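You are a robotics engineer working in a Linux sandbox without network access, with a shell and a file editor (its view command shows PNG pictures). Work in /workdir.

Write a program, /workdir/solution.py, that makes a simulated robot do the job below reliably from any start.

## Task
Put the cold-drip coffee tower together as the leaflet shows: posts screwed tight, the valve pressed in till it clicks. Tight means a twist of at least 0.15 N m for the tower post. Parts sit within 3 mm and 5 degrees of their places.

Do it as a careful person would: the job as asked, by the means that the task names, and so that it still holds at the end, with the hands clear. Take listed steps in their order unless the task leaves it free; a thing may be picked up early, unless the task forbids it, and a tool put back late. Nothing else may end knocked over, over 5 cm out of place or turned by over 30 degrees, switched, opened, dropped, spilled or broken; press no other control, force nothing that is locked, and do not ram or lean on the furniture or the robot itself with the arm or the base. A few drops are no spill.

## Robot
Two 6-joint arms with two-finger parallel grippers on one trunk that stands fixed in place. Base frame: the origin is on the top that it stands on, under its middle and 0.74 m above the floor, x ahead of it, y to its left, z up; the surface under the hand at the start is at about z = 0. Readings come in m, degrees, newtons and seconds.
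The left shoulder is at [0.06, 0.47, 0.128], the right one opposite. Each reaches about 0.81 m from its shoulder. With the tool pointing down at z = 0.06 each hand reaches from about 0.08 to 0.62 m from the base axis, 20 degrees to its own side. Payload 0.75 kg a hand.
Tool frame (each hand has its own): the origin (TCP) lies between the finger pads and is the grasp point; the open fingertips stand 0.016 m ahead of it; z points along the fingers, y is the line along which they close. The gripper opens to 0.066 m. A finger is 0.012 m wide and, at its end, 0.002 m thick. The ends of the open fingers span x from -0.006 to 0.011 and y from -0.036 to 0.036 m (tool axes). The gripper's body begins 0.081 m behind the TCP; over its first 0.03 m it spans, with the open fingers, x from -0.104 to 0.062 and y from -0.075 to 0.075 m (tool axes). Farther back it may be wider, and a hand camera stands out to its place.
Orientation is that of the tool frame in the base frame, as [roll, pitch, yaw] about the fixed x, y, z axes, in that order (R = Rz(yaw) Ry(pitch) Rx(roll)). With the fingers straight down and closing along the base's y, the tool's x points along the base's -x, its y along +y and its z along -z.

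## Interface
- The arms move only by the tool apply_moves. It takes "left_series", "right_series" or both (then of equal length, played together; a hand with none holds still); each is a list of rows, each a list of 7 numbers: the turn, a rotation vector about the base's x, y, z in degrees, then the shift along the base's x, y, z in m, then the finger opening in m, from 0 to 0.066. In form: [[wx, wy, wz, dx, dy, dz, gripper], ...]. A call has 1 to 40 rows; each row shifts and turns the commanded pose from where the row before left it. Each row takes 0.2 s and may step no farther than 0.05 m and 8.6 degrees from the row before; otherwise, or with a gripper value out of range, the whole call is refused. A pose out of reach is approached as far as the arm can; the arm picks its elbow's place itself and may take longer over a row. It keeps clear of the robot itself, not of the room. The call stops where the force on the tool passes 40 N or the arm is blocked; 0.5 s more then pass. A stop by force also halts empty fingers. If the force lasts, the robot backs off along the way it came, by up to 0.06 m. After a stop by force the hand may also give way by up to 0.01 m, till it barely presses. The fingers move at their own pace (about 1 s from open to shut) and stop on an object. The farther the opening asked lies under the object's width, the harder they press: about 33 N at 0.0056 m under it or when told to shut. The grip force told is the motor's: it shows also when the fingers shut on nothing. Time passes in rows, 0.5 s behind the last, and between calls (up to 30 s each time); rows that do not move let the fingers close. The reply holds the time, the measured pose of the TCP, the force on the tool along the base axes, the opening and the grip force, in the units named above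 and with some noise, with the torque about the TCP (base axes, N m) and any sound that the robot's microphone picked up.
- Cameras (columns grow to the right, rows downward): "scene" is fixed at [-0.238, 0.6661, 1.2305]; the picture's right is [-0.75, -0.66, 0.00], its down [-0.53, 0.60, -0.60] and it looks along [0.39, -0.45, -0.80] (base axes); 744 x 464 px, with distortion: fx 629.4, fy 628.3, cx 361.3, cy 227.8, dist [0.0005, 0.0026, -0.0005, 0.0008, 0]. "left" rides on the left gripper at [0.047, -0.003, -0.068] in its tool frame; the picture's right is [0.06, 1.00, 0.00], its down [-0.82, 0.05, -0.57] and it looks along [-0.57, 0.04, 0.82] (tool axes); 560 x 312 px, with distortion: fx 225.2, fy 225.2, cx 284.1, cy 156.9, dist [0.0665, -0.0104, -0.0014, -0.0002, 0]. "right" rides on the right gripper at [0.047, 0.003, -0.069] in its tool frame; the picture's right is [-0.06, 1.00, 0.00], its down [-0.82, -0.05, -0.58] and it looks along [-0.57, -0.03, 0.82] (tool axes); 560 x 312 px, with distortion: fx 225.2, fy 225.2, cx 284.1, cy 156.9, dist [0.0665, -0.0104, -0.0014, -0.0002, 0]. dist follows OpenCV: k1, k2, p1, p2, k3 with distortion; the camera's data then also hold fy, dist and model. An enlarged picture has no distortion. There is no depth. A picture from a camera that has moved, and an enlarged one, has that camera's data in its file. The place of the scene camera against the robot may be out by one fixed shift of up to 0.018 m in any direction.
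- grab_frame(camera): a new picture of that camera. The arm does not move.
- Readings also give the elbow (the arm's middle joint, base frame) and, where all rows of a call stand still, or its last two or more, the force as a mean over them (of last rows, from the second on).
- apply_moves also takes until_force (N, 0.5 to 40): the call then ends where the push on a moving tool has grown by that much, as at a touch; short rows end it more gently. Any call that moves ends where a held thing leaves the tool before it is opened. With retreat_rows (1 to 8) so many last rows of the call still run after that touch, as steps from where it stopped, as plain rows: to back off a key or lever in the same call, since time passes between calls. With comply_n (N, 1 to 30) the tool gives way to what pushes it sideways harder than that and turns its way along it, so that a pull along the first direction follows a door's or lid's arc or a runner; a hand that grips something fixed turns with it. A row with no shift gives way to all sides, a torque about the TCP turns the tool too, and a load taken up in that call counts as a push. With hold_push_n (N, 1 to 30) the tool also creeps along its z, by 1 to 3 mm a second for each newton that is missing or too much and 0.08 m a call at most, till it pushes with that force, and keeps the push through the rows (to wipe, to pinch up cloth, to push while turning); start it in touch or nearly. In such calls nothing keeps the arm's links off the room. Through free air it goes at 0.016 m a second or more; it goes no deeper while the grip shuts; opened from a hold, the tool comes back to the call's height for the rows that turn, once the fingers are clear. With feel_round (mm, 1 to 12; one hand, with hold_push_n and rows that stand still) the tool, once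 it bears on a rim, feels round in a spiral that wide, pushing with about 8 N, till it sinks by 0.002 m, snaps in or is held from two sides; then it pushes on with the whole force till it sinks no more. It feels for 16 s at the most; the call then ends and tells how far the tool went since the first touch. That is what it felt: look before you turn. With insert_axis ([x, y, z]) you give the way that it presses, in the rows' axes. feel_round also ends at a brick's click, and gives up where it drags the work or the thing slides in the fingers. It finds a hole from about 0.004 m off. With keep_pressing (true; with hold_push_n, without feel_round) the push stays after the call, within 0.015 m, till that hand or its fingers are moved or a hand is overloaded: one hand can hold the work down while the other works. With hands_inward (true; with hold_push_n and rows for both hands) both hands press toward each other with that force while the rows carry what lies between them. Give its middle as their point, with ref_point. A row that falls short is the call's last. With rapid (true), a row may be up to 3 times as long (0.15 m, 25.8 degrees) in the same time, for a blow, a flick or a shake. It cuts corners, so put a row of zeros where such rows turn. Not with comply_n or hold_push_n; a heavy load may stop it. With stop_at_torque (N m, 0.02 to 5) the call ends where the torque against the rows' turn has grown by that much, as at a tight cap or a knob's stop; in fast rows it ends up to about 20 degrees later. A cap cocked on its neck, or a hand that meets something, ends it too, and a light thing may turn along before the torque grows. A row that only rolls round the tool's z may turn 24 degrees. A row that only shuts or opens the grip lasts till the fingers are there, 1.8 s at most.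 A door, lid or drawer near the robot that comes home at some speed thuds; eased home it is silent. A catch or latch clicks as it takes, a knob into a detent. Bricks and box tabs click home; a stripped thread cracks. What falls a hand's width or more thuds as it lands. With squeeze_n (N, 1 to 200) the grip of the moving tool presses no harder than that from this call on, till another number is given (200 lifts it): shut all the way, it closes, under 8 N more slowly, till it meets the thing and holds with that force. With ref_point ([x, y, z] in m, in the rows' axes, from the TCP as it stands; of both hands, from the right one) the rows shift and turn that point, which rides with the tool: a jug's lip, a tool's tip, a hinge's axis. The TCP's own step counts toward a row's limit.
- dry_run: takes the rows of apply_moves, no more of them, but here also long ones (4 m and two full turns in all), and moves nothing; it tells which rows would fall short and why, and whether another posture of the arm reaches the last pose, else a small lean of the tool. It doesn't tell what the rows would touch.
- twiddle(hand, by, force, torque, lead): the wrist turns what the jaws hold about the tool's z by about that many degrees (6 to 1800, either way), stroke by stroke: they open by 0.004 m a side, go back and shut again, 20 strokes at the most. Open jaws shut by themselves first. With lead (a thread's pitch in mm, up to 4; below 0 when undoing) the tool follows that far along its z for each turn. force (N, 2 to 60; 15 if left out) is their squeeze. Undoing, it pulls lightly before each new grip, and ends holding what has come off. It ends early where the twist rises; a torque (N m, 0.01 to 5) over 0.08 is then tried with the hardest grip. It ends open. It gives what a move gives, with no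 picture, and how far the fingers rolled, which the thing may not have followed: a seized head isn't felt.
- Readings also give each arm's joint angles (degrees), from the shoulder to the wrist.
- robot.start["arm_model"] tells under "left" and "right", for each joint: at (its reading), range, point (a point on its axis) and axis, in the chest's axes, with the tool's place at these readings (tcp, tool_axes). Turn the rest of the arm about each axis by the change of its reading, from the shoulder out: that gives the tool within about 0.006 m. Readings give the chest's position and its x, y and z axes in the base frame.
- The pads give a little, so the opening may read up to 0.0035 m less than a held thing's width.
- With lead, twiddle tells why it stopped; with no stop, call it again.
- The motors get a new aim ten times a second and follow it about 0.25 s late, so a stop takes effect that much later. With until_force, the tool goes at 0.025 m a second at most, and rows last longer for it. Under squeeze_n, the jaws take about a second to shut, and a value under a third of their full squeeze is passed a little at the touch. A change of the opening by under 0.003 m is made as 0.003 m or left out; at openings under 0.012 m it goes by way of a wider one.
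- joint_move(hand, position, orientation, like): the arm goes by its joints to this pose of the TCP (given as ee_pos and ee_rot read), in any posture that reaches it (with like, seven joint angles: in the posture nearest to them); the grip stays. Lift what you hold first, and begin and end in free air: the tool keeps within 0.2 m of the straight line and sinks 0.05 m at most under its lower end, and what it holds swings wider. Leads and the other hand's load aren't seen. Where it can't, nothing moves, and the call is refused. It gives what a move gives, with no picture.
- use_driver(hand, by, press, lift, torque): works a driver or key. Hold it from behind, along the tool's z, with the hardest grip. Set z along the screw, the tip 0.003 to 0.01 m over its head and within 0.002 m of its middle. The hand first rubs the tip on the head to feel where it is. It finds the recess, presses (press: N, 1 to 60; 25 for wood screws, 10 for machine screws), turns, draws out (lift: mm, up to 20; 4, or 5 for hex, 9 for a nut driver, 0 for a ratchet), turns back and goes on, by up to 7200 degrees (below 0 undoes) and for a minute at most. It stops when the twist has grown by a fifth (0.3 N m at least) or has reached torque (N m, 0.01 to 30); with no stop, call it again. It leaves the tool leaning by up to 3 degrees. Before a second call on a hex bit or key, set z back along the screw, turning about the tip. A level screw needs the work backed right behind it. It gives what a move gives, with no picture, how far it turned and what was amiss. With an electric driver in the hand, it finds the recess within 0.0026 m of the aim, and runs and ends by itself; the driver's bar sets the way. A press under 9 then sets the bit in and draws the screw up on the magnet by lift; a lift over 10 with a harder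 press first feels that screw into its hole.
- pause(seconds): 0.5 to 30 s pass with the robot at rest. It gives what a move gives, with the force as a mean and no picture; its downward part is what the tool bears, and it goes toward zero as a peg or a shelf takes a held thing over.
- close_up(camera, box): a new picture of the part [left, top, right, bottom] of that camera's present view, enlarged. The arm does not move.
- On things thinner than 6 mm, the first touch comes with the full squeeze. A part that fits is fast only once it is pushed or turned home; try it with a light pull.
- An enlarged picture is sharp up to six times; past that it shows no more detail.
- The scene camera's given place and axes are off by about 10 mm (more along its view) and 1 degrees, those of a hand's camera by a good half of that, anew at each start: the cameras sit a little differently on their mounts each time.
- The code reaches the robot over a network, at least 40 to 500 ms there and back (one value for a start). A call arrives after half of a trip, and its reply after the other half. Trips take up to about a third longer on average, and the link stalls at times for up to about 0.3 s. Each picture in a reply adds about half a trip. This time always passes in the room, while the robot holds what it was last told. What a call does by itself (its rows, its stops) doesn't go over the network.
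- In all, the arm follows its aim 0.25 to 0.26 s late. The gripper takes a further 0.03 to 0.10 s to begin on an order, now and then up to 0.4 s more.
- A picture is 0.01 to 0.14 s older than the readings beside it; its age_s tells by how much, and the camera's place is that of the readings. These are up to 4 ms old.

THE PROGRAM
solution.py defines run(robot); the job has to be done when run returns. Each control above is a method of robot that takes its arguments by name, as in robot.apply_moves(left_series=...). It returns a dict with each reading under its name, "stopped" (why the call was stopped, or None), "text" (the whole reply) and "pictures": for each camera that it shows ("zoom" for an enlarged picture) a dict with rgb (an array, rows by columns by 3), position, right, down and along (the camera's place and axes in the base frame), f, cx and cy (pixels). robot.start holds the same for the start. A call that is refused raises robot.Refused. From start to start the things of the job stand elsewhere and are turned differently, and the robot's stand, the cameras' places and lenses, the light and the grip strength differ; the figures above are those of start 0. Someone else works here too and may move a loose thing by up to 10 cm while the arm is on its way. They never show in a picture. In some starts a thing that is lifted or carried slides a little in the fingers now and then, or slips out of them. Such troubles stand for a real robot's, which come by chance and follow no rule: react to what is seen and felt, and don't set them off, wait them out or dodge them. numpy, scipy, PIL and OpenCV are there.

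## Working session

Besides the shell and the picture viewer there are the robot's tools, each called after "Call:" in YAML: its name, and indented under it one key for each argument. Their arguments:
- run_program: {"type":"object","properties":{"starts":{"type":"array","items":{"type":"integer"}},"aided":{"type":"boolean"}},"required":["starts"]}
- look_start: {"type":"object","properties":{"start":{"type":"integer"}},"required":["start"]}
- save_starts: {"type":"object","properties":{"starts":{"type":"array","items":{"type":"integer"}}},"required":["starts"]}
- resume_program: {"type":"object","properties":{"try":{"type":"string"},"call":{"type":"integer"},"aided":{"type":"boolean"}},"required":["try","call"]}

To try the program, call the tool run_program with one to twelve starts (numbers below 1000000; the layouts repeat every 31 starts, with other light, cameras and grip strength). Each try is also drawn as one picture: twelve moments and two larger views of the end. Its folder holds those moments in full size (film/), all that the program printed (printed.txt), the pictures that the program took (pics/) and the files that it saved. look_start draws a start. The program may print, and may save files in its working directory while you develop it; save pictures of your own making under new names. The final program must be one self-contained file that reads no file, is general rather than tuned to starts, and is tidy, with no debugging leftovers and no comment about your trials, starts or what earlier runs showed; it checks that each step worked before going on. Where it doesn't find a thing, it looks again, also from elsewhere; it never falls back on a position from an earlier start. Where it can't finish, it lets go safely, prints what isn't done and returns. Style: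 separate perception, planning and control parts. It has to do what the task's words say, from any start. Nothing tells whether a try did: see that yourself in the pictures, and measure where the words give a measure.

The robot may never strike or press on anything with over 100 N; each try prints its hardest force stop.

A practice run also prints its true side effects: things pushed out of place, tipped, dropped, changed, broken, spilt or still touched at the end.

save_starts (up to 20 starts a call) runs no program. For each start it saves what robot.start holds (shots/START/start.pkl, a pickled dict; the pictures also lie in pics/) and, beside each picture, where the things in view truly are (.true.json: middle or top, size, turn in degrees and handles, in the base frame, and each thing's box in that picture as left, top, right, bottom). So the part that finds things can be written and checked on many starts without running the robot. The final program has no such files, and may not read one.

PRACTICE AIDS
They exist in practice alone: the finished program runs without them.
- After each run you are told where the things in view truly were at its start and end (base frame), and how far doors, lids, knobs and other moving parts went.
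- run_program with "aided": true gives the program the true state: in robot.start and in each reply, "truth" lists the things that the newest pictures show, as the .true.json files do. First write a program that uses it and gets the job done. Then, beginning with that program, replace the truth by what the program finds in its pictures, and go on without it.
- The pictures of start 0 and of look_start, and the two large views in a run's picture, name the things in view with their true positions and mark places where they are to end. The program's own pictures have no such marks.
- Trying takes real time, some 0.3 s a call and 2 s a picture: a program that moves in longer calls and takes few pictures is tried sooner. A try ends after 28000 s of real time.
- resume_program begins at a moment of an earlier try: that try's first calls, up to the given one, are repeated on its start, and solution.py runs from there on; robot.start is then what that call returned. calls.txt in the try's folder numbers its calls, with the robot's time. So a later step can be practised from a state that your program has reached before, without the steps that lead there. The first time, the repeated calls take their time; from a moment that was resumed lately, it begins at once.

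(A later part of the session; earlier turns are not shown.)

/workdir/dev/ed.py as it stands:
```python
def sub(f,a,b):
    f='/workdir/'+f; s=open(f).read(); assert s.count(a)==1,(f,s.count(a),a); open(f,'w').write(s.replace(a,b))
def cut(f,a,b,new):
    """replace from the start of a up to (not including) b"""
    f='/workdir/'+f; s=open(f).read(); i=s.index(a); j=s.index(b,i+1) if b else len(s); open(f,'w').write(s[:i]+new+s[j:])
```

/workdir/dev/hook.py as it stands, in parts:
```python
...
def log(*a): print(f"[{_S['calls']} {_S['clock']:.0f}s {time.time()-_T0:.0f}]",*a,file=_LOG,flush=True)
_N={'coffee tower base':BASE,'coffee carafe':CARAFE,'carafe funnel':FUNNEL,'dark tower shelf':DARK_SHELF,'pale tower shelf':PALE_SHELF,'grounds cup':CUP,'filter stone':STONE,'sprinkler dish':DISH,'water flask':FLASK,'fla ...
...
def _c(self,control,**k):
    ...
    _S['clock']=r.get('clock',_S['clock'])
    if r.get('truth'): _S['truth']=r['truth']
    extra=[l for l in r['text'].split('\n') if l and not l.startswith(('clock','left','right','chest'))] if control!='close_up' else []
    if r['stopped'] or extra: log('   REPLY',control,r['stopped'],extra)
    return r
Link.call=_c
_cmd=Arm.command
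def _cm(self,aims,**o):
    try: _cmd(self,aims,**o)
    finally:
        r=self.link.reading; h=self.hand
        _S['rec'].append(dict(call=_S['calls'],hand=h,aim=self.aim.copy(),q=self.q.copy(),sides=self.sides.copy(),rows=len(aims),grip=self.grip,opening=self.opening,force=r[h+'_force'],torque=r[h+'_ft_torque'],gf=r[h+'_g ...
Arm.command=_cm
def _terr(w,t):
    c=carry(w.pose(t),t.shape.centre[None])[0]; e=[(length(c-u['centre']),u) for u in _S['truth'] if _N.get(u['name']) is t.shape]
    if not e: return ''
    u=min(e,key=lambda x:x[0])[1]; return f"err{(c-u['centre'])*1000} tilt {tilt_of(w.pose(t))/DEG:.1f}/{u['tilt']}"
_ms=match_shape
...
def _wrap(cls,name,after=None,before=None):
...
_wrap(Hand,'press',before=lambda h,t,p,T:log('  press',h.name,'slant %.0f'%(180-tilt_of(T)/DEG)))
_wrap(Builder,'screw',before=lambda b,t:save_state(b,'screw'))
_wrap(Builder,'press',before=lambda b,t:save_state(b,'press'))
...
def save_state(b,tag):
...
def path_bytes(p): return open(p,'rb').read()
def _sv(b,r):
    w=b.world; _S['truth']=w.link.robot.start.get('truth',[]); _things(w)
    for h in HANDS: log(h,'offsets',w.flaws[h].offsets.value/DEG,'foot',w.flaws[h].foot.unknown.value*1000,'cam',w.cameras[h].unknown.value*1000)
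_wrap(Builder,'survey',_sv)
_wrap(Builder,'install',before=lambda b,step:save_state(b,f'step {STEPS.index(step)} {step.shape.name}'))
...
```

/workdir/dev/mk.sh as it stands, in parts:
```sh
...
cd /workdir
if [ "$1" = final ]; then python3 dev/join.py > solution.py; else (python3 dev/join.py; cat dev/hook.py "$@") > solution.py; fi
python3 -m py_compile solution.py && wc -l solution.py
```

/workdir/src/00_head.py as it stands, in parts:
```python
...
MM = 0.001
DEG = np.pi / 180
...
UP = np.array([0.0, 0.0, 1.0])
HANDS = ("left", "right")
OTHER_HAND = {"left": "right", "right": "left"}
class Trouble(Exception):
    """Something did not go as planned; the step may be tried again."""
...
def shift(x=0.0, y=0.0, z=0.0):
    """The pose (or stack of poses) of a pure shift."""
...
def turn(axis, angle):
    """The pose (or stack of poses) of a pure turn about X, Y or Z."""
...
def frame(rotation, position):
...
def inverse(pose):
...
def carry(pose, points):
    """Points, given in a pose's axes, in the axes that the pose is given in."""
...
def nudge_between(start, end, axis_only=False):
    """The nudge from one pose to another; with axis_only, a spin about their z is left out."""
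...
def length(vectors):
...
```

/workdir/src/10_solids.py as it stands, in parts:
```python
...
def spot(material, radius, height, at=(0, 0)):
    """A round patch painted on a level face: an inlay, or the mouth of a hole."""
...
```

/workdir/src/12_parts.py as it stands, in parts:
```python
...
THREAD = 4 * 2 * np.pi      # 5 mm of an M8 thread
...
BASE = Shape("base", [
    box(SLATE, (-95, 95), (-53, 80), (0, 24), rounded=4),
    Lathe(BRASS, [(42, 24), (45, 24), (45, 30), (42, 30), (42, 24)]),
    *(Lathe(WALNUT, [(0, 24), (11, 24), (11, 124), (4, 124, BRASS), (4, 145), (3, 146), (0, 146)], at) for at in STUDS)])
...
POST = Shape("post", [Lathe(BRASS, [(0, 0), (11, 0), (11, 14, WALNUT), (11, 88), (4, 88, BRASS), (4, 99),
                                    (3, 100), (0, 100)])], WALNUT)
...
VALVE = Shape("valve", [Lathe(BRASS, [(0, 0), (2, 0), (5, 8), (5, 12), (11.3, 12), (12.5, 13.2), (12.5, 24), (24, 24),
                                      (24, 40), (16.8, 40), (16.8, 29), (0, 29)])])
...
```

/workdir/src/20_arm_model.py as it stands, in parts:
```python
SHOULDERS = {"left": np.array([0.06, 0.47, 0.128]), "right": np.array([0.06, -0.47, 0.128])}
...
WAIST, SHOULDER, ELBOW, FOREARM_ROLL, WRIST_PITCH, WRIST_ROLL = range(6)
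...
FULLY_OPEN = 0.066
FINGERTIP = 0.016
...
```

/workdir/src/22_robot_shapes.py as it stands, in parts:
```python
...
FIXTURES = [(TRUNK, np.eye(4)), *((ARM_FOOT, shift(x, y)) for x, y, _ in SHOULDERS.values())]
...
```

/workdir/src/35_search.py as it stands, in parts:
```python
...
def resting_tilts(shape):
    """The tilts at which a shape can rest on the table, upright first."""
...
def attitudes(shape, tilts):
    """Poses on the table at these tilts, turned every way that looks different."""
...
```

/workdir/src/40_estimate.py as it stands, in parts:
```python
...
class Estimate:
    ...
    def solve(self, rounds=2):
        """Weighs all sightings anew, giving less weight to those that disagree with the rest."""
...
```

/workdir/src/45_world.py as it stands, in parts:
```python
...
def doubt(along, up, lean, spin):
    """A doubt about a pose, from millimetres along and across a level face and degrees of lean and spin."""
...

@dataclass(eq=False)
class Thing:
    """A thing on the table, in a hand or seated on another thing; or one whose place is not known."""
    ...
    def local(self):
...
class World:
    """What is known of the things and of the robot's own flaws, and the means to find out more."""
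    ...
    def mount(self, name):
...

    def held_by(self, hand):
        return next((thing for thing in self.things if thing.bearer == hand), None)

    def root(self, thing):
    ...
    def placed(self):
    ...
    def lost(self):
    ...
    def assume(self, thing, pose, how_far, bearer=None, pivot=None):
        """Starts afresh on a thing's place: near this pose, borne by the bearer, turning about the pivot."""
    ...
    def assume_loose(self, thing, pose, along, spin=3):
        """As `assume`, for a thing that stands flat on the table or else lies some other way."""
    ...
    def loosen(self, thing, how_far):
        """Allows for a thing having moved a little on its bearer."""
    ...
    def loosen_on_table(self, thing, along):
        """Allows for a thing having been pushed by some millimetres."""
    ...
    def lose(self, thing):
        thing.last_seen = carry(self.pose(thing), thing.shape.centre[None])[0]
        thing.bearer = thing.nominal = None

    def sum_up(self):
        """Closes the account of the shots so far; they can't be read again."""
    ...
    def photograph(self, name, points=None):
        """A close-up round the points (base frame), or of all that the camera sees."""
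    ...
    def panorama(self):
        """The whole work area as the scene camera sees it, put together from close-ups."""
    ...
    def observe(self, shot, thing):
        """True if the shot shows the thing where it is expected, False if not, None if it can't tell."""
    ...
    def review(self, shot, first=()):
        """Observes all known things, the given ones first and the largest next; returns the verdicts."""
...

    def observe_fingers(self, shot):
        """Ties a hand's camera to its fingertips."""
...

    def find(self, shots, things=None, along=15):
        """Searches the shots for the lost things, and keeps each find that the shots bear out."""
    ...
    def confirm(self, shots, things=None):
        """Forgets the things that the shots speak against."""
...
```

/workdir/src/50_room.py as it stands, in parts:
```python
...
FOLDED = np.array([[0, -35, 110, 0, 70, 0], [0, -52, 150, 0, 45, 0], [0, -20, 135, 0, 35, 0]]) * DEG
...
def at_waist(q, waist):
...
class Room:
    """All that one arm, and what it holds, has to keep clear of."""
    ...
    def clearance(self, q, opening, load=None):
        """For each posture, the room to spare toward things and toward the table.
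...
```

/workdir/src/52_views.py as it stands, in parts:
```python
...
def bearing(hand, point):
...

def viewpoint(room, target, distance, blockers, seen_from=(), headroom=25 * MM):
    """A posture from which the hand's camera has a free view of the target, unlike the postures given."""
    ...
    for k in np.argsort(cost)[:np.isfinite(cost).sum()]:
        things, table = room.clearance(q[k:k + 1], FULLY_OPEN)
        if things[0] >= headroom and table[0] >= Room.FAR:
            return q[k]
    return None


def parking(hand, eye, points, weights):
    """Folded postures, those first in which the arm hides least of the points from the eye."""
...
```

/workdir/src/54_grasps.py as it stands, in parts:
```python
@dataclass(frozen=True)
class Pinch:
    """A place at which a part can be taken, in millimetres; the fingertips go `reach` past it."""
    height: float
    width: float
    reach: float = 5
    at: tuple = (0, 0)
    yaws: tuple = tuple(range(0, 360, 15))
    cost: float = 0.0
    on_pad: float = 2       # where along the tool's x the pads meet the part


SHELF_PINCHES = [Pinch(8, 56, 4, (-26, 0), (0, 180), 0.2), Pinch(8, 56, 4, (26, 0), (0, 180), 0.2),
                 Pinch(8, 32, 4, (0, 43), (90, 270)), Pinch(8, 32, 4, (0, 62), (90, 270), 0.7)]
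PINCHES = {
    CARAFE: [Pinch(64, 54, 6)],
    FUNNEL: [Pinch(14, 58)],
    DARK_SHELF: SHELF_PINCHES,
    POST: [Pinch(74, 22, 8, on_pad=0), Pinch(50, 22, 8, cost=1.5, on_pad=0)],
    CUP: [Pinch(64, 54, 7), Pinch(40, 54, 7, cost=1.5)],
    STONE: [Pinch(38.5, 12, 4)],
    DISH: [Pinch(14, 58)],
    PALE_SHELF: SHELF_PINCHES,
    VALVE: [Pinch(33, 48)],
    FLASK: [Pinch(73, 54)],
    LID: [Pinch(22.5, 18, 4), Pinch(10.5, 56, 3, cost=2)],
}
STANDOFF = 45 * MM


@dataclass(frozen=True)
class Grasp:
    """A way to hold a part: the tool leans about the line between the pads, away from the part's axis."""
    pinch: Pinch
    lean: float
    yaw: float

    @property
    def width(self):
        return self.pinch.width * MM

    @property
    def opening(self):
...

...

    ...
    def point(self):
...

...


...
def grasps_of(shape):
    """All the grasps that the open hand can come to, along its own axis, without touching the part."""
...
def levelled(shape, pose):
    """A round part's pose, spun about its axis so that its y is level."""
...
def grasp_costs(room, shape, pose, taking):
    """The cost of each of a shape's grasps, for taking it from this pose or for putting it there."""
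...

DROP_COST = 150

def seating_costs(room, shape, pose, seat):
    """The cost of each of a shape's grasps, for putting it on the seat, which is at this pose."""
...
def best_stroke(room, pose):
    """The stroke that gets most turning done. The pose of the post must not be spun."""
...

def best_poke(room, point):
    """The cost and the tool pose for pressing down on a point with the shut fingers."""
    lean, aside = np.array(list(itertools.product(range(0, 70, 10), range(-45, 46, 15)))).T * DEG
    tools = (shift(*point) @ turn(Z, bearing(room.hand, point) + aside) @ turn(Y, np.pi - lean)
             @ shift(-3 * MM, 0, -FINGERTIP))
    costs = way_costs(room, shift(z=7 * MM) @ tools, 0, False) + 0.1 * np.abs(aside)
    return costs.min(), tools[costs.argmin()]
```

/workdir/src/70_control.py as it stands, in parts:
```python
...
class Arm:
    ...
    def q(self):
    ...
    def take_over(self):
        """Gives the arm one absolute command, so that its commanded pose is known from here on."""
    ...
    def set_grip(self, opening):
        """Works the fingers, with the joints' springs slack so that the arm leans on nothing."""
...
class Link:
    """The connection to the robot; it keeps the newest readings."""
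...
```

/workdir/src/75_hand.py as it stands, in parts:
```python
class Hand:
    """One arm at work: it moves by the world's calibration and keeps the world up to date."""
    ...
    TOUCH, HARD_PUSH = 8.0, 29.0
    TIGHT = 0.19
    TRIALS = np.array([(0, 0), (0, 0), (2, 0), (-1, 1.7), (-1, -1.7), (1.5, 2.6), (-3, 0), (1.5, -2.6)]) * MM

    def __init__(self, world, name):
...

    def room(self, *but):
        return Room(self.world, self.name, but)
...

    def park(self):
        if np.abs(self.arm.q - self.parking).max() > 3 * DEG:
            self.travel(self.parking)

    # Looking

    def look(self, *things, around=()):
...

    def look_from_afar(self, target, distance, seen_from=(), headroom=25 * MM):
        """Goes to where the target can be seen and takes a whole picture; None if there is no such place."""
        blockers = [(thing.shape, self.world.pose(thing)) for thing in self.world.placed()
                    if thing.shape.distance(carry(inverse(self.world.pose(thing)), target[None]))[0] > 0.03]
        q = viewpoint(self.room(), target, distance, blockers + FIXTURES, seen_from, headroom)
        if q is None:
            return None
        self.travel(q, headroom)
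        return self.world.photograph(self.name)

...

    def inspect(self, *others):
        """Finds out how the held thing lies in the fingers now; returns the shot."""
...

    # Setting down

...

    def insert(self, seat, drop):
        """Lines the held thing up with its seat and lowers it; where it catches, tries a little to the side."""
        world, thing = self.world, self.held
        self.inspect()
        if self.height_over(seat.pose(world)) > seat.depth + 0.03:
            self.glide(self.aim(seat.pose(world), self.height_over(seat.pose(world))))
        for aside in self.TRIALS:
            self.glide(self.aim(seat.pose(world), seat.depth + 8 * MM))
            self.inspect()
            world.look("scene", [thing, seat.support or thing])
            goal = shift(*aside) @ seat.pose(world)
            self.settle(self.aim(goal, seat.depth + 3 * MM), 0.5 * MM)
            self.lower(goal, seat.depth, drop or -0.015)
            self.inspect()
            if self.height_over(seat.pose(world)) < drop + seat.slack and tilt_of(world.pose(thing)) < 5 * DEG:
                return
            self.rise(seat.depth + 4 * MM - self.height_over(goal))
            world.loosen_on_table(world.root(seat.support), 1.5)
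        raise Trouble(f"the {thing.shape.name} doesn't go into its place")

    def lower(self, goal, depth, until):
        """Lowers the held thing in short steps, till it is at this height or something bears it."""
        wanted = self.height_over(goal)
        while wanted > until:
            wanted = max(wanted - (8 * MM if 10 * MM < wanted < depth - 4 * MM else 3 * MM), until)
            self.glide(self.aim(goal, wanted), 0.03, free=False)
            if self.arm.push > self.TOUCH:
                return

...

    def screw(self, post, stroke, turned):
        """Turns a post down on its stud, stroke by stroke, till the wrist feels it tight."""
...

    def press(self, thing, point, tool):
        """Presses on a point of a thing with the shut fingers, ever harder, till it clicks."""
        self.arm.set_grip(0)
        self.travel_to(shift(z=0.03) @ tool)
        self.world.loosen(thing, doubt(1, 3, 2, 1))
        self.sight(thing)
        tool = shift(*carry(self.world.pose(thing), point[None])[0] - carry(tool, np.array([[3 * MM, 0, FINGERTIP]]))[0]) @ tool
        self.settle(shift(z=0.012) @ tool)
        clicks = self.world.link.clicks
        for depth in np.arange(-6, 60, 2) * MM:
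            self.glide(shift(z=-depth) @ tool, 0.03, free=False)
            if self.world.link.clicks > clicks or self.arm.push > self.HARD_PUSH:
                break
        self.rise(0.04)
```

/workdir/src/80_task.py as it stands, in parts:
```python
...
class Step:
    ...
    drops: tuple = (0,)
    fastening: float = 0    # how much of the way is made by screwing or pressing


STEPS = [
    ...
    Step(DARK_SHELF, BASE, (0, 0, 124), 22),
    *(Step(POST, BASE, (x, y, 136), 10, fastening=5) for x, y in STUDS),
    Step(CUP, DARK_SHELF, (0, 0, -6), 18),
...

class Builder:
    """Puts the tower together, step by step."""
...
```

```bash
cd /workdir && cp -r src tmp/src_021 && cat > tmp/e.py <<'EOF'
exec(open('dev/ed.py').read())
cut('src/54_grasps.py','''@dataclass(frozen=True)
class Seat:''','DROP_COST = 150','''@dataclass(frozen=True)
class Seat:
    """Where a part is let go: a pose on its support (None for the table), into which it goes by `depth`."""
    support: object
    local: np.ndarray
    depth: float
    drops: tuple = (0.0,)       # the heights from which it may fall into place
    twist: float = 0.0          # how far it is turned clockwise before it is let go
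    proud: float = 0.0          # how much deeper it goes when it is screwed or pressed home

    def pose(self, world):
        return world.pose(self.support) @ self.local

    def takes(self, world, thing, drop=0.0):
        """Whether the thing is in this seat, or the drop above it."""
        error = nudge_between(shift(z=drop) @ self.pose(world), world.pose(thing), thing.shape.round)
        level = -self.proud - 6 * MM < error[Z] < min(3.5 * MM, self.depth / 2)
        return level and length(error[:2]) < 5 * MM and length(error[3:]) < 5 * DEG


''')
open('src/56_errands.py','w').write('''@dataclass(frozen=True)
class Errand:
    """A hand takes a thing by a grasp and sets it on a seat."""
    cost: float
    hand: str
    thing: Thing
    grasp: Grasp
    seat: Seat


DETOUR_COST = 5


def rests(world, thing):
    """Seats on free parts of the table, at the most upright attitude in which the thing rests safely."""
    shape = thing.shape
    spots = np.array(list(itertools.product(np.arange(0.13, 0.52, 0.02), np.arange(-0.4, 0.41, 0.02), [0.01])))
    others = FIXTURES + [(other.shape, world.pose(other)) for other in world.placed() if other is not thing]
    space = np.min([other.distance(carry(inverse(pose), spots)) for other, pose in others], axis=0) - shape.radius
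    chosen = []
    for k in np.argsort(0.03 * length(spots - [0.3, 0, 0]) - np.minimum(space, 0.06)):
        if space[k] > 0.01 and all(length(spots[k] - other) > 0.1 for other in chosen):
            chosen.append(spots[k])
    ways = attitudes(shape, [resting_tilts(shape)[shape is VALVE]])[::4]
    return [Seat(None, shift(*spot[:2]) @ way, 0.01) for spot in chosen[:10 if len(ways) == 1 else 5] for way in ways]


def dislikes(failures, hand, shape):
    """An extra cost for each of a shape's grasps that is like one that has failed."""
    turns = np.array([grasp.tool[:3, :3] for grasp in grasps_of(shape)])
    unlike = [3 - np.sum(turns * errand.grasp.tool[:3, :3], axis=(1, 2))
              for errand in failures if errand.hand == hand and errand.thing.shape is shape]
    return sum(0.3 + 1.5 * np.exp(-5 * difference) for difference in unlike)


class Dispatcher:
    """Chooses by which hand and grasp, and by way of which rest on the table, a part gets to its seat."""

    def __init__(self, world, rooms, shape, seat):
        self.world, self.rooms, self.shape, self.seat = world, rooms, shape, seat
        self.seating = self._setting(seat)

    def _setting(self, seat):
        return {hand: seating_costs(room, self.shape, seat.pose(self.world), seat) for hand, room in self.rooms.items()}

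    def _taking(self, pose):
        return {hand: grasp_costs(room, self.shape, levelled(self.shape, pose), True) for hand, room in self.rooms.items()}

    def _onward(self, rest):
        return min((costs + self.seating[hand]).min() for hand, costs in self._taking(rest.local).items())

    def _best(self, thing, taking, seat, setting, extra=0):
        costs = np.array([taking[hand] + setting[hand] for hand in HANDS]) + extra
        row, column = np.unravel_index(costs.argmin(), costs.shape)
        return Errand(costs[row, column], HANDS[row], thing, grasps_of(self.shape)[column], seat)

    def errand(self, thing, failures):
        """The best errand for a thing that lies about; its cost is infinite if there is none."""
        taking = {hand: costs + dislikes(failures, hand, self.shape)
                  for hand, costs in self._taking(self.world.pose(thing)).items()}
        best = self._best(thing, taking, self.seat, self.seating)
        least = sum(min(costs.min() for costs in part.values()) for part in (taking, self.seating))
        for rest in rests(self.world, thing):
            if best.cost > least + DETOUR_COST and np.isfinite(onward := self._onward(rest)):
                detour = self._best(thing, taking, rest, self._setting(rest), onward + DETOUR_COST)
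                best = min(best, detour, key=lambda errand: errand.cost)
        return best

    def ways_down(self, thing, grasp):
        """The rests on which a held thing can be put down, best first."""
        column, options = grasps_of(self.shape).index(grasp), []
        for rest in rests(self.world, thing):
            cost = seating_costs(self.rooms[thing.bearer], self.shape, rest.local, rest)[column]
            if np.isfinite(cost):
                options.append((cost + min(self._onward(rest), 30), rest))
        return [rest for _, rest in sorted(options, key=lambda option: option[0])]


''')

sub('src/75_hand.py','''    TIGHT = 0.19
''','''    TIGHT = 0.19
    SHUT = 3 * MM
''')
sub('src/75_hand.py','''    # Looking
''','''    def recover(self):
        """Gets the hand clear after a trouble; a thing that has left the fingers counts as lost."""
        if self.arm.grip == 0:
            self.arm.set_grip(0)
            if self.held and self.arm.opening < self.SHUT:
                self.world.lose(self.held)
            elif not self.held and self.arm.opening > self.SHUT:
                self.arm.set_grip(self.arm.opening + 0.01)
        if self.tool[Z, 3] < 0.36 and not self.parked:
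            self.rise(0.05)

    # Looking
''')
sub('src/75_hand.py','''    def park(self):
        if np.abs(self.arm.q - self.parking).max() > 3 * DEG:
''','''    def park(self):
        if not self.parked:
''')
sub('src/75_hand.py','''    def room(self, *but):''','''    @property
    def parked(self):
        return np.abs(self.arm.q - self.parking).max() < 3 * DEG

    def room(self, *but):''')
sub('src/75_hand.py','''    def look_from_afar(self, target, distance, seen_from=(), headroom=25 * MM):
        """Goes to where the target can be seen and takes a whole picture; None if there is no such place."""''','''    def look_from_afar(self, target, distance, seen_from, points=None):
        """Photographs the target from a posture unlike those listed, and lists that too; None if there is none."""''')
sub('src/75_hand.py','''seen_from, headroom)
        if q is None:
            return None
        self.travel(q, headroom)
        return self.world.photograph(self.name)''','''seen_from)
        if q is None:
            return None
        self.travel(q, Room.FAR)
        seen_from.append(q)
        return self.world.photograph(self.name, points)''')
sub('src/52_views.py','blockers, seen_from=(), headroom=25 * MM):','blockers, seen_from):')
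sub('src/52_views.py','''        things, table = room.clearance(q[k:k + 1], FULLY_OPEN)
        if things[0] >= headroom and table[0] >= Room.FAR:''','''        if np.min(room.clearance(q[k:k + 1], FULLY_OPEN)) >= Room.FAR:''')
cut('src/75_hand.py','    def inspect(','    # Setting down','''    def inspect(self):
        """Finds out how the held thing lies in the fingers now."""
        world, thing = self.world, self.held
        if self.arm.opening < self.SHUT:
            raise Trouble(f"the {thing.shape.name} has slipped out")
        world.loosen(thing, self.IN_GRIP)
        shot, verdicts = self.look(thing)
        if not verdicts[thing] and not world.look_harder([shot], thing, self.IN_GRIP):
            raise Trouble(f"the {thing.shape.name} can't be made out in the hand")

    def let_go(self):
        thing = self.held
        self.arm.set_grip(max(self.grasp.release, self.arm.opening + 6 * MM))
        self.world.assume_loose(thing, self.world.pose(thing), 6, spin=6)
        self.rise(0.05)

''')
cut('src/75_hand.py','    def insert(','    def lower(','''    def insert(self, seat, drop):
        """Lines the held thing up with its seat and lowers it; where it catches, tries a little to the side."""
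        world, thing, tower = self.world, self.held, self.world.root(seat.support)
        self.inspect()
        if self.height_over(seat.pose(world)) > seat.depth + 0.03:
            self.glide(self.aim(seat.pose(world), self.height_over(seat.pose(world))))
        for aside in self.TRIALS:
            self.glide(self.aim(seat.pose(world), seat.depth + 8 * MM))
            self.inspect()
            world.look("scene", [thing, seat.support])
            goal = shift(*aside) @ seat.pose(world)
            self.settle(self.aim(goal, seat.depth + 3 * MM), 0.5 * MM)
            self.lower(goal, seat.depth, drop or -seat.proud - 0.015)
            self.inspect()
            if seat.takes(world, thing, drop):
                return
            self.rise(seat.depth + 4 * MM - self.height_over(goal))
            world.loosen_on_table(tower, 1.5)
        raise Trouble(f"the {thing.shape.name} doesn't go into its place")

    def put_down(self, rest):
        """Sets the held thing on the table, by feel."""
        self.bring(rest, 0.07)
        self.settle(self.aim(rest.local, 0.03), 2 * MM)
        self.lower(rest.local, 0, -0.02)
        self.let_go()

''')
cut('src/75_hand.py','    def screw(','    def press(','''    def screw(self, post, stroke, free_run):
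        """Turns a post down, stroke by stroke, till the wrist feels it tight; briskly during its free run."""
        def axis():
            return shift(*self.world.pose(post)[:3, 3])

        self.reach(post, stroke.entry, axis())
        self.glide(axis() @ stroke.grasp.tool)
        spin, turned, firm = 0.0, 0.0, 0
        while firm < 2:
            if turned > 1.5 * THREAD:
                raise Trouble("a post doesn't get tight")
            self.swing(axis(), stroke.back - spin)
            spin = stroke.back
            self.world.loosen(post, doubt(0.2, 1, 0.2, 1))
            self.sight(post)
            self.settle(axis() @ turn(Z, spin) @ stroke.grasp.tool)
            self.pinch(post, stroke.grasp)
            while firm < 2 and spin > stroke.back - stroke.sweep + 3 * DEG:
                piece = 6 * DEG if firm else np.clip(free_run - turned, 28 * DEG, 110 * DEG)
                piece = min(piece, spin - stroke.back + stroke.sweep)
                self.swing(axis(), -piece)
                spin, turned = spin - piece, turned + piece
                firm = firm + 1 if self.arm.twist > self.TIGHT * np.cos(stroke.grasp.lean * DEG) else 0
            self.arm.set_grip(stroke.grasp.opening)
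        self.swing(axis(), -spin)
        self.glide(axis() @ stroke.entry.tool)
        self.glide(self.tool @ shift(z=-STANDOFF))

''')
cut('src/75_hand.py','    def press(',None,'''    def press(self, thing, point, tool):
        """Presses on a point of a thing with the shut fingers, ever harder; tells whether it clicked."""
        link = self.world.link
        self.arm.set_grip(0)
        self.travel_to(shift(z=0.03) @ tool)
        self.world.loosen(thing, doubt(1, 3, 2, 1))
        self.sight(thing)
        tool = frame(tool[:3, :3], carry(self.world.pose(thing), point[None])[0]) @ shift(*-POKE_POINT)
        self.settle(shift(z=0.012) @ tool)
        clicks, depth = link.clicks, -6 * MM
        while link.clicks == clicks and self.arm.push < self.HARD_PUSH and depth < 0.06:
            self.glide(shift(z=-depth) @ tool, 0.03, free=False)
            depth += 2 * MM if self.arm.push < 20 else 1 * MM
        self.rise(0.04)
        return link.clicks > clicks


''')
sub('src/54_grasps.py','''def best_poke(''','''POKE_POINT = np.array([3 * MM, 0, FINGERTIP])


def best_poke(''')
sub('src/54_grasps.py','''    tools = (shift(*point) @ turn(Z, bearing(room.hand, point) + aside) @ turn(Y, np.pi - lean)
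             @ shift(-3 * MM, 0, -FINGERTIP))
''','''    tools = shift(*point) @ turn(Z, bearing(room.hand, point) + aside) @ turn(Y, np.pi - lean) @ shift(*-POKE_POINT)
''')
sub('src/45_world.py','''    def observe_fingers(''','''    def look_harder(self, shots, thing, usual):
        """Searches the shots ever farther round a thing's place, beyond the usual doubt; True if it is seen."""
        for times in (2.5, 6):
            self.loosen(thing, usual * times)
            if any([self.observe(shot, thing) for shot in shots]):
                return True
        self.loosen(thing, usual)
        return False

    def observe_fingers(''')

cut('src/80_task.py','class Builder:',None,'''class Scout:
    """Gets to know the table, and finds again what has moved."""
    SWEEP = [(0.3, 0), (0.3, -0.3), (0.5, 0), (0.5, -0.3), (0.15, -0.2), (0.3, 0.25), (0.15, 0.2), (0.55, 0.2), (0.3, -0.5)]

    def __init__(self, world, hands):
        self.world, self.hands = world, hands

    def turn_of(self, name):
        """Gets the other arm out of the way, and returns the named hand."""
        self.hands[OTHER_HAND[name]].park()
        return self.hands[name]

    def fold_arms(self):
        eye = self.world.mount("scene")[:3, 3]
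        points = np.array(list(itertools.product(np.linspace(0.1, 0.55, 8), np.linspace(-0.5, 0.4, 12), (0, 0.1))))
        for hand in self.hands.values():
            hand.parking = parking(hand.name, eye, points, 1.0 + 3 * (np.abs(points[:, Y]) < 0.15))[0]
            hand.arm.take_over()
            hand.arm.follow([at_waist(FOLDED[0], hand.arm.q[WAIST]), hand.parking], 0.2)

    def survey(self, base):
        """Finds all things, and calibrates the arms and the cameras on them."""
        world = self.world
        self.fold_arms()
        shots = [world.panorama()]
        world.find(shots)
        if not base.known:
            self.search()
        if not base.known:
            raise Trouble("the base can't be found")
        for hand in self.hands.values():
            inward = -1 if hand.name == "left" else 1
            targets = [(carry(world.pose(base), 0.06 * UP[None])[0], 0.3)] * 3
            targets += [(SHOULDERS[hand.name] * [1, 1, 0] + turn(Z, inward * waist * DEG)[:3, X] * 0.34, 0.38)
                        for waist in (80, 45, 5)]
            seen_from = []
            for target, distance in targets:
                if shot := self.turn_of(hand.name).look_from_afar(target, distance, seen_from):
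                    shots.append(shot)
                    world.observe_fingers(shot)
                    world.review(shot, [base])
                    world.estimate.solve(1)
        world.confirm(shots)
        world.find(shots[:0:-1] + shots[:1])
        world.estimate.solve()

    def views(self, target, distance, count, points=None):
        """Shots of a place by the empty hands, the nearer hand first, each from a new posture."""
        for name in sorted(HANDS, key=lambda name: length(SHOULDERS[name] - target)):
            seen_from = []
            while count and len(seen_from) < 2 and not self.hands[name].held:
                if not (shot := self.turn_of(name).look_from_afar(target, distance, seen_from, points)):
                    break
                count -= 1
                yield shot

    def loose_parts(self):
        return [thing for thing in self.world.placed() if thing.bearer is None and thing.shape not in FURNITURE]

    def missing(self):
        return [thing for thing in self.world.lost() if thing.shape not in FURNITURE]

    def take_stock(self):
        """Checks from the scene camera that the loose parts are still where they were."""
        world = self.world
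        for hand in self.hands.values():
            if not hand.held:
                hand.park()
        for thing in self.loose_parts():
            world.loosen_on_table(thing, 2)
        for thing, verdict in world.review(world.panorama()).items():
            if verdict is False and thing.bearer is None:
                world.loosen_on_table(thing, 8)
                if world.look("scene", [thing])[1][thing] is False:
                    world.lose(thing)

    def _searching_views(self):
        for hand in self.hands.values():
            hand.park()
        places = [thing.last_seen * [1, 1, 0] for thing in self.missing() if thing.last_seen is not None]
        for place in places:
            yield self.world.photograph("scene", place + 0.13 * np.array(list(itertools.product((-1, 1), (-1, 1), (0, 1)))))
        yield self.world.panorama()
        for place in places:
            yield from self.views(place, 0.3, 2)
        colours = [thing.shape.colour for thing in self.missing()]
        for place in [self.world.centre(thing) for thing in self.loose_parts() if thing.shape.colour in colours]:
            yield from self.views(place, 0.25, 1)
        for place in self.SWEEP:
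            yield from self.views(np.array([*place, 0]), 0.3, 1)

    def search(self):
        """Looks for the missing parts: where they were last seen, at the parts that look alike, then all over."""
        world, shots, views = self.world, [], self._searching_views()
        while self.missing() and (shot := next(views, None)):
            shots.insert(0, shot)
            if shot.name in HANDS:
                world.confirm(shots[:1], [thing for thing in self.loose_parts() if thing.shape is not BASE])
            wanted = self.missing()
            world.find(shots[:1])
            for thing in wanted:
                if thing.known:
                    shots[:0] = self.views(world.centre(thing), 0.27, 1)
                    world.confirm(shots[:2], [thing])


class Builder:
    """Puts the tower together, step by step."""
    ATTEMPTS = 9

    def __init__(self, robot):
        self.world = World(Link(robot), [BASE, *FURNITURE, *(step.shape for step in STEPS)])
        self.hands = {name: Hand(self.world, name) for name in HANDS}
        self.scout = Scout(self.world, self.hands)
        self.base = self.world.things[0]
        self.parts = {}         # the thing that was chosen for each step
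        self.done = []
        self.failures = []
        self.errand = None

    def room_of(self, name, *but):
        return Room(self.world, name, but, self.hands[OTHER_HAND[name]].parking)

    def loaded_hand(self):
        return next((hand for hand in self.hands.values() if hand.held), None)

    def seat_of(self, step):
        support = next(thing for thing in self.world.things if thing.shape is step.support)
        return Seat(support, shift(*np.array(step.at) * MM + step.fastening * MM * UP), (step.depth - step.fastening) * MM,
                    tuple(drop * MM for drop in step.drops), step.twist * DEG, step.fastening * MM)

    def dispatcher(self, step):
        spare = [thing for thing in self.world.things if thing.shape is step.shape and not thing.seated]
        rooms = {name: self.room_of(name, *(spare if len(spare) == 1 else [])) for name in HANDS}
        return Dispatcher(self.world, rooms, step.shape, self.seat_of(step))

    def build(self):
        self.scout.survey(self.base)
        for step in STEPS:
            self.install(step)
            self.done.append(step)

    def install(self, step):
        """Works at a step till it is done; each attempt goes on from how things are then."""
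        for attempt in range(self.ATTEMPTS):
            try:
                self.world.sum_up()
                if attempt:
                    self.recover(step)
                if self.is_placed(step) or self.place(step):
                    return self.fasten(step, attempt == 0) if step.fastening else None
            except Trouble as trouble:
                print(f"{step.shape.name}: {trouble}")
                self.failures += [self.errand] if self.errand else []
        raise Trouble(f"the {step.shape.name} could not be put in its place")

    def is_placed(self, step):
        return step in self.parts and self.parts[step].seated

    def recover(self, step):
        """Gets the hands clear and looks how things are."""
        for hand in self.hands.values():
            hand.recover()
        self.scout.take_stock()
        thing, seat = self.parts.get(step), self.seat_of(step)
        if thing and not thing.known and self.base.known:
            last_seen = thing.last_seen
            if length((last_seen - seat.pose(self.world)[:3, 3])[:2]) < 0.04 and not self.check(thing, seat):
                thing.last_seen = last_seen

    def place(self, step):
        """Brings the step's part to its seat, or only to a better place on the table; tells which."""
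        world, hand = self.world, self.loaded_hand()
        if not hand or not self.base.known:
            self.scout.search()
        if not self.base.known:
            raise Trouble("the base can't be found")
        if not hand:
            hand = self.fetch(step)
        elif self.failures.count(self.errand) > 1:
            self.put_down(step)
            return False
        thing, seat = self.errand.thing, self.errand.seat
        if not seat.support:
            hand.put_down(seat)
            return False
        world.loosen_on_table(self.base, 1)
        hand.insert(seat, hand.bring(seat, self.overhead()))
        if seat.twist:
            hand.swing(shift(*seat.pose(world)[:3, 3]), -seat.twist)
        hand.let_go()
        if not self.check(thing, seat, hand):
            raise Trouble(f"the {step.shape.name} has not stayed in its place")
        return True

    def fetch(self, step):
        """Picks up a part for the step; returns the hand that holds it."""
        self.errand, seat = None, self.seat_of(step)
        things = [thing for thing in self.scout.loose_parts() if thing.shape is step.shape]
        if not things:
            raise Trouble(f"the {step.shape.name} can't be found")
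        errands = [Dispatcher(self.world, {name: self.room_of(name, thing) for name in HANDS}, step.shape, seat)
                   .errand(thing, self.failures) for thing in things]
        errand = min(errands, key=lambda errand: errand.cost)
        if not np.isfinite(errand.cost):
            raise Trouble(f"no hand can bring the {step.shape.name} to its place")
        self.errand, self.parts[step] = errand, errand.thing
        hand = self.scout.turn_of(errand.hand)
        hand.take(errand.thing, errand.grasp)
        hand.rise(0.04)
        hand.inspect()
        return hand

    def put_down(self, step):
        """Sets the held part down wherever that can be done."""
        hand = self.loaded_hand()
        rooms = {name: self.room_of(name, hand.held) for name in HANDS}
        ways = Dispatcher(self.world, rooms, step.shape, self.seat_of(step)).ways_down(hand.held, hand.grasp)
        if not ways:
            raise Trouble(f"there is no place to put the {step.shape.name} down")
        hand.put_down(ways[(self.failures.count(self.errand) - 2) % len(ways)])

    def overhead(self):
        tower = [thing for thing in self.world.placed() if self.world.root(thing) is self.base]
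        return max(self.world.pose(thing)[Z, 3] + thing.shape.height for thing in tower) + 0.015

    def check(self, thing, seat, hand=None):
        """Looks whether a thing is in its seat. If not, it counts as loose from here on, or as lost."""
        world, shots, seen = self.world, [], False
        usual = doubt(1.5, 2 + seat.proud / MM / 2, 2.5, 1.5)

        def expect():
            world.assume(thing, shift(z=-seat.proud / 2) @ seat.pose(world), usual, seat.support)

        expect()
        shots += [hand.look(thing)[0]] if hand else []
        shots.append(world.look("scene", [thing])[0])
        more = self.scout.views(world.centre(thing), 0.22, 3, carry(world.pose(thing), thing.shape.skin))
        while True:
            seen = any([world.observe(shot, thing) for shot in shots]) or world.look_harder(shots, thing, usual)
            if seen and seat.takes(world, thing):
                break
            if not (shot := next(more, None)):
                world.assume_loose(thing, world.pose(thing), 3) if seen else world.lose(thing)
                return False
            expect()
            world.review(shot)
            shots.insert(0, shot)
        if not seat.proud:
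            world.assume(thing, seat.pose(world), doubt(0.7, 0.3, 0.3, 0.4), seat.support)
            for shot in shots:
                world.observe(shot, thing)
        return True

    def fasten(self, step, untouched):
        """Screws or presses the step's part home, and checks that it is."""
        world, thing, seat = self.world, self.parts[step], self.seat_of(step)
        self.errand = None
        hand = self.screw(thing, untouched) if step.shape is POST else self.press(thing)
        world.loosen_on_table(self.base, 2)
        home = shift(z=-seat.proud) @ seat.pose(world)
        if not self.check(thing, seat, hand) or world.pose(thing)[Z, 3] - home[Z, 3] > 3 * MM:
            raise Trouble(f"the {step.shape.name} is not home")
        world.assume(thing, shift(z=-seat.proud) @ seat.pose(world), doubt(0.3, 0.3, 0.3, 0.4), seat.support)

    def screw(self, post, untouched):
        axis = shift(*self.world.pose(post)[:3, 3])
        strokes = {name: best_stroke(self.room_of(name), axis) for name in HANDS}
        name = min(HANDS, key=lambda name: strokes[name].cost)
        if not np.isfinite(strokes[name].cost):
            raise Trouble("no hand can turn a post")
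        self.scout.turn_of(name).screw(post, strokes[name], THREAD - 120 * DEG if untouched else 0)
        return self.hands[name]

    def press(self, valve):
        floor = 0.029 * UP
        pokes = {name: best_poke(self.room_of(name), carry(self.world.pose(valve), floor[None])[0]) for name in HANDS}
        name = min(HANDS, key=lambda name: pokes[name][0])
        if not np.isfinite(pokes[name][0]):
            raise Trouble("no hand can press the valve")
        self.scout.turn_of(name).press(valve, floor, pokes[name][1])
        return self.hands[name]

    def finish(self):
        """Lets go of what is still held, and gets the hands clear."""
        for hand in self.hands.values():
            hand.recover()
            if hand.held:
                self.put_down(STEPS[len(self.done)])
            hand.park()


def run(robot):
    builder = Builder(robot)
    for work in (builder.build, builder.finish):
        try:
            work()
        except Trouble as trouble:
            print(f"Stopped: {trouble}.")
    left = [step.shape.name for step in STEPS if step not in builder.done]
    print("Not done: " + ", ".join(left) + "." if left else "The tower is built.")
''')
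sub('src/80_task.py','''    fastening: float = 0    # how much of the way is made by screwing or pressing
''','''    fastening: float = 0    # how much of the way is made by screwing or pressing
    twist: float = 0        # the degrees by which it is started on its thread
''')
sub('src/80_task.py','10, fastening=5)','10, fastening=5, twist=30)')
cut('src/80_task.py','    def dispatcher(self, step):','    def build(self):','')
sub('src/45_world.py','''    def held_by(self, hand):''','''    def centre(self, thing):
        return carry(self.pose(thing), thing.shape.centre[None])[0]

    def held_by(self, hand):''')
sub('src/45_world.py','thing.last_seen = carry(self.pose(thing), thing.shape.centre[None])[0]','thing.last_seen = self.centre(thing)')
sub('src/56_errands.py','''@dataclass(frozen=True)
class Errand:''','''@dataclass(eq=False)
class Errand:''')
# dev hook
sub('dev/hook.py',"_wrap(Builder,'screw',before=lambda b,t:save_state(b,'screw'))","_wrap(Builder,'screw',before=lambda b,t,*a:save_state(b,'screw'))")
sub('dev/hook.py',"def _sv(b,r):","def _sv(b,r,*a):")
sub('dev/hook.py',"_wrap(Builder,'survey',_sv)","""_wrap(Scout,'survey',_sv)
_wrap(Builder,'recover',before=lambda b,step:save_state(b,'recover'))
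_wrap(Scout,'search',lambda s,r:log('search done; missing',[t.shape.name for t in s.missing()]) if _S.pop('srch',0) else 0,lambda s:(log('SEARCH',[t.shape.name for t in s.missing()]),_S.update(srch=1)) if s.missing() else 0)
_wrap(World,'lose',before=lambda w,t:log('LOSE',t.shape.name))
def _ck(b,r,t,seat,*a):
    e=nudge_between(seat.pose(b.world),b.world.pose(t),t.shape.round) if t.known else np.zeros(6); log('  CHECK',t.shape.name,r,e[:3]*1000,e[3:]/DEG)
_wrap(Builder,'check',_ck)
def _tk(seat,r,w,t,drop=0):
    e=nudge_between(seat.pose(w),w.pose(t),t.shape.round); log('   takes',r,e[:3]*1000,e[3:]/DEG,'drop',drop)
_wrap(Seat,'takes',_tk)
_wrap(Dispatcher,'errand',lambda d,e,*a:log('  errand %.1f'%e.cost,e.hand,e.grasp.lean,'direct' if e.seat.support else f'RELAY {e.seat.local[:2,3]}'))
_wrap(Hand,'put_down',before=lambda h,r:log('  PUT DOWN',r.local[:2,3]*1000))
_print=print
def print(*a,**k):
    if 'file' not in k: _print(f"[{_S['calls']}]",*a); log('PRINT',*a)
    else: _print(*a,**k)""")
sub('dev/hook.py',"    if r.get('truth'): _S['truth']=r['truth']\n","""    if r.get('truth'):
        _S['truth']=r['truth']; tr=_S.setdefault('tr',{}); w=_S['world']
        held=[t.shape for t in w.things if t.bearer in HANDS] if w else []
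        for t in r['truth']:
            if 'centre' not in t: continue
            c=np.array(t['centre']); L=tr.setdefault(t['name'],[]); nmax=3 if t['name']=='tower post' else 1
            d=[length(c-x) for x in L]
            if not L or (len(L)<nmax and min(d)>.02): L.append(c); continue
            k=int(np.argmin(d))
            if nmax>1 and min(d)>.003:
                seen=[np.array(u['centre']) for u in r['truth'] if u['name']==t['name']]; free=[j for j in range(len(L)) if min(length(L[j]-x) for x in seen)>.003]
                if free: k=min(free,key=lambda j:d[j])
            if d[k]>.003:
                if _N.get(t['name']) not in held: log('MOVED',t['name'],L[k]*1000,'->',c*1000,'tilt',t.get('tilt'),'yaw',t.get('yaw'))
                L[k]=c
""")
EOF
python3 tmp/e.py && dev/mk.sh && sed -n 150,158p runs/021_start13/log.txt | cut -c1-400
```

```text
2813 solution.py
[104 197s 172]    shot left f343 0.1s dark s:Y 0.73/0.71/0 | err[ 7.3 -1.8  0.9] tilt 12.0/13
[105 199s 173]       glide  [-0.5 -0.2 -2.1] [ 0.3 -0.1  0.2] F [-0.5, -0.9, 3.2] T [0.15, 0.12, 0.02] z 40.8
[106 201s 174]       glide touch [0.1 0.1 1. ] [0.1 0.  0. ] F [-0.3, -0.1, 3.6] T [0.12, 0.09, 0.04] z 28.2
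[107 203s 176]       grip 0 -> 54.4 32.6
[107 203s 176]   taken, opening 0.0544
[108 205s 178]    REPLY apply_moves stopped in row 6 (left hand): the held thing left the tool; the commanded pose is now the measured one ['stopped in row 6 (left hand): the held thing left the tool; the commanded pose is now the measured one']
[108 205s 178] Traceback (most recent call last):
  File "solution.py", line 2493, in run
    try: (globals().get('dev_run') or _run)(robot)
```

Call:
run_program:
  starts: [0,13]
  aided: true

```text
start 0: the program ran to its end; ended at 1117 s after 658 calls; force stops 0; side effects: none; picture: runs/022_start0/film.png
truly, at the start (base frame, m): coffee tower base middle [0.187, -0.078, 0.073], turned 87.0 degrees; coffee carafe middle [0.338, 0.053, 0.036], turned 118.0 degrees; carafe funnel middle [0.009, 0.15, 0.01], turned -9.0 degrees; dark tower shelf middle [0.23, 0.29, 0.018], turned -90.0 degrees; pale tower shelf middle [0.368, 0.373, 0.015], turned 77.0 degrees; grounds cup middle [0.511, -0.364, 0.037], turned -118.0 degrees; filter stone middle [0.259, -0.37, 0.022], turned -27.0 degrees; sprinkler dish middle [0.423, -0.497, 0.01], turned -168.0 degrees; water flask middle [0.219, -0.476, 0.04], turned -95.0 degrees; flask lid middle [0.509, -0.139, 0.014], turned 76.0 degrees; tower post middle [0.105, -0.206, 0.05], turned -84.0 degrees; tower post middle [0.284, -0.24, 0.05], turned -70.0 degrees; tower post middle [0.164, -0.241, 0.05], turned -111.0 degrees; drip valve middle [0.403, -0.062, 0.02], turned 23.0 degrees; leaflet middle [0.556, 0.289, 0.133], turned -91.0 degrees
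truly, at the end (base frame, m): coffee tower base middle [0.181, -0.083, 0.073], turned 87.0 degrees; coffee carafe middle [0.195, -0.084, 0.06], turned -39.0 degrees; carafe funnel middle [0.195, -0.085, 0.099], turned -161.0 degrees; dark tower shelf middle [0.169, -0.082, 0.13], turned 87.0 degrees; pale tower shelf middle [0.17, -0.082, 0.228], turned 87.0 degrees; grounds cup middle [0.195, -0.082, 0.155], turned -160.0 degrees; filter stone middle [0.195, -0.083, 0.161], turned -33.0 degrees; sprinkler dish middle [0.196, -0.082, 0.195], turned -171.0 degrees; water flask middle [0.195, -0.084, 0.279], turned 68.0 degrees; flask lid middle [0.195, -0.085, 0.326], turned -176.0 degrees; tower post middle [0.133, -0.08, 0.186], turned -5.0 degrees; tower post middle [0.19, -0.155, 0.186], turned 9.0 degrees; tower post middle [0.199, -0.012, 0.186], turned -86.0 degrees; drip valve middle [0.195, -0.083, 0.23], turned -20.0 degrees; leaflet middle [0.556, 0.289, 0.133], turned -91.0 degrees
[658] The tower is built.
[658] real 939s, in calls 861s, calls 658, cwd /workdir/runs/022_start0

start 13: the program ran to its end; ended at 1678 s after 985 calls; force stops 0; side effects: wj drip lid is still touched; picture: runs/022_start13/film.png
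truly, at the start (base frame, m): coffee tower base middle [0.443, 0.052, 0.073], turned -178.0 degrees; coffee carafe middle [0.464, 0.194, 0.036], turned -59.0 degrees; carafe funnel middle [0.35, -0.111, 0.01], turned -62.0 degrees; dark tower shelf middle [0.228, 0.292, 0.018], turned -81.0 degrees; pale tower shelf middle [0.433, 0.415, 0.014], turned 165.0 degrees; grounds cup middle [0.646, -0.302, 0.037], turned -170.0 degrees; filter stone middle [0.284, 0.009, 0.022], turned -155.0 degrees; sprinkler dish middle [0.59, -0.093, 0.01], turned 175.0 degrees; water flask middle [0.232, -0.397, 0.04], turned -36.0 degrees; flask lid middle [0.34, -0.439, 0.014], turned -50.0 degrees; tower post middle [0.151, -0.088, 0.05], turned -52.0 degrees; tower post middle [0.367, -0.236, 0.05], turned -85.0 degrees; tower post middle [0.271, -0.19, 0.05], turned -119.0 degrees; drip valve middle [0.648, -0.202, 0.02], turned 24.0 degrees; leaflet middle [0.654, 0.29, 0.133], turned -90.0 degrees
truly, at the end (base frame, m): coffee tower base middle [0.454, 0.057, 0.073], turned 179.0 degrees; coffee carafe middle [0.454, 0.069, 0.06], turned -117.0 degrees; carafe funnel middle [0.455, 0.069, 0.099], turned -105.0 degrees; dark tower shelf middle [0.453, 0.046, 0.13], turned 179.0 degrees; pale tower shelf middle [0.454, 0.045, 0.228], turned 179.0 degrees; grounds cup middle [0.455, 0.071, 0.155], turned -75.0 degrees; filter stone middle [0.454, 0.072, 0.161], turned 151.0 degrees; sprinkler dish middle [0.455, 0.07, 0.195], turned 129.0 degrees; water flask middle [0.453, 0.07, 0.279], turned -83.0 degrees; flask lid middle [0.452, 0.082, 0.36], turned 77.0 degrees; tower post middle [0.526, 0.07, 0.186], turned 64.0 degrees; tower post middle [0.453, 0.008, 0.186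], turned -165.0 degrees; tower post middle [0.382, 0.071, 0.186], turned -157.0 degrees; drip valve middle [0.454, 0.07, 0.23], turned 92.0 degrees; leaflet middle [0.654, 0.29, 0.133], turned -90.0 degrees
[682] sprinkler dish: the sprinkler dish can't be set down as it is held
[688] sprinkler dish: the sprinkler dish can't be set down as it is held
[872] flask: a pose was out of reach
[930] lid: the lid can't be made out in the hand
[939] lid: the lid can't be made out in the hand
[945] lid: the lid can't be set down as it is held
[951] lid: the lid can't be set down as it is held
[957] lid: the lid can't be set down as it is held
[963] lid: the lid can't be set down as it is held
[971] lid: the lid can't be set down as it is held
[977] lid: the lid can't be set down as it is held
[983] lid: the lid can't be set down as it is held
[983] Stopped: the lid could not be put in its place.
[985] Stopped: the lid can't be set down as it is held.
[985] Not done: lid.
[985] real 1546s, in calls 1408s, calls 985, cwd /workdir/runs/022_start13
```

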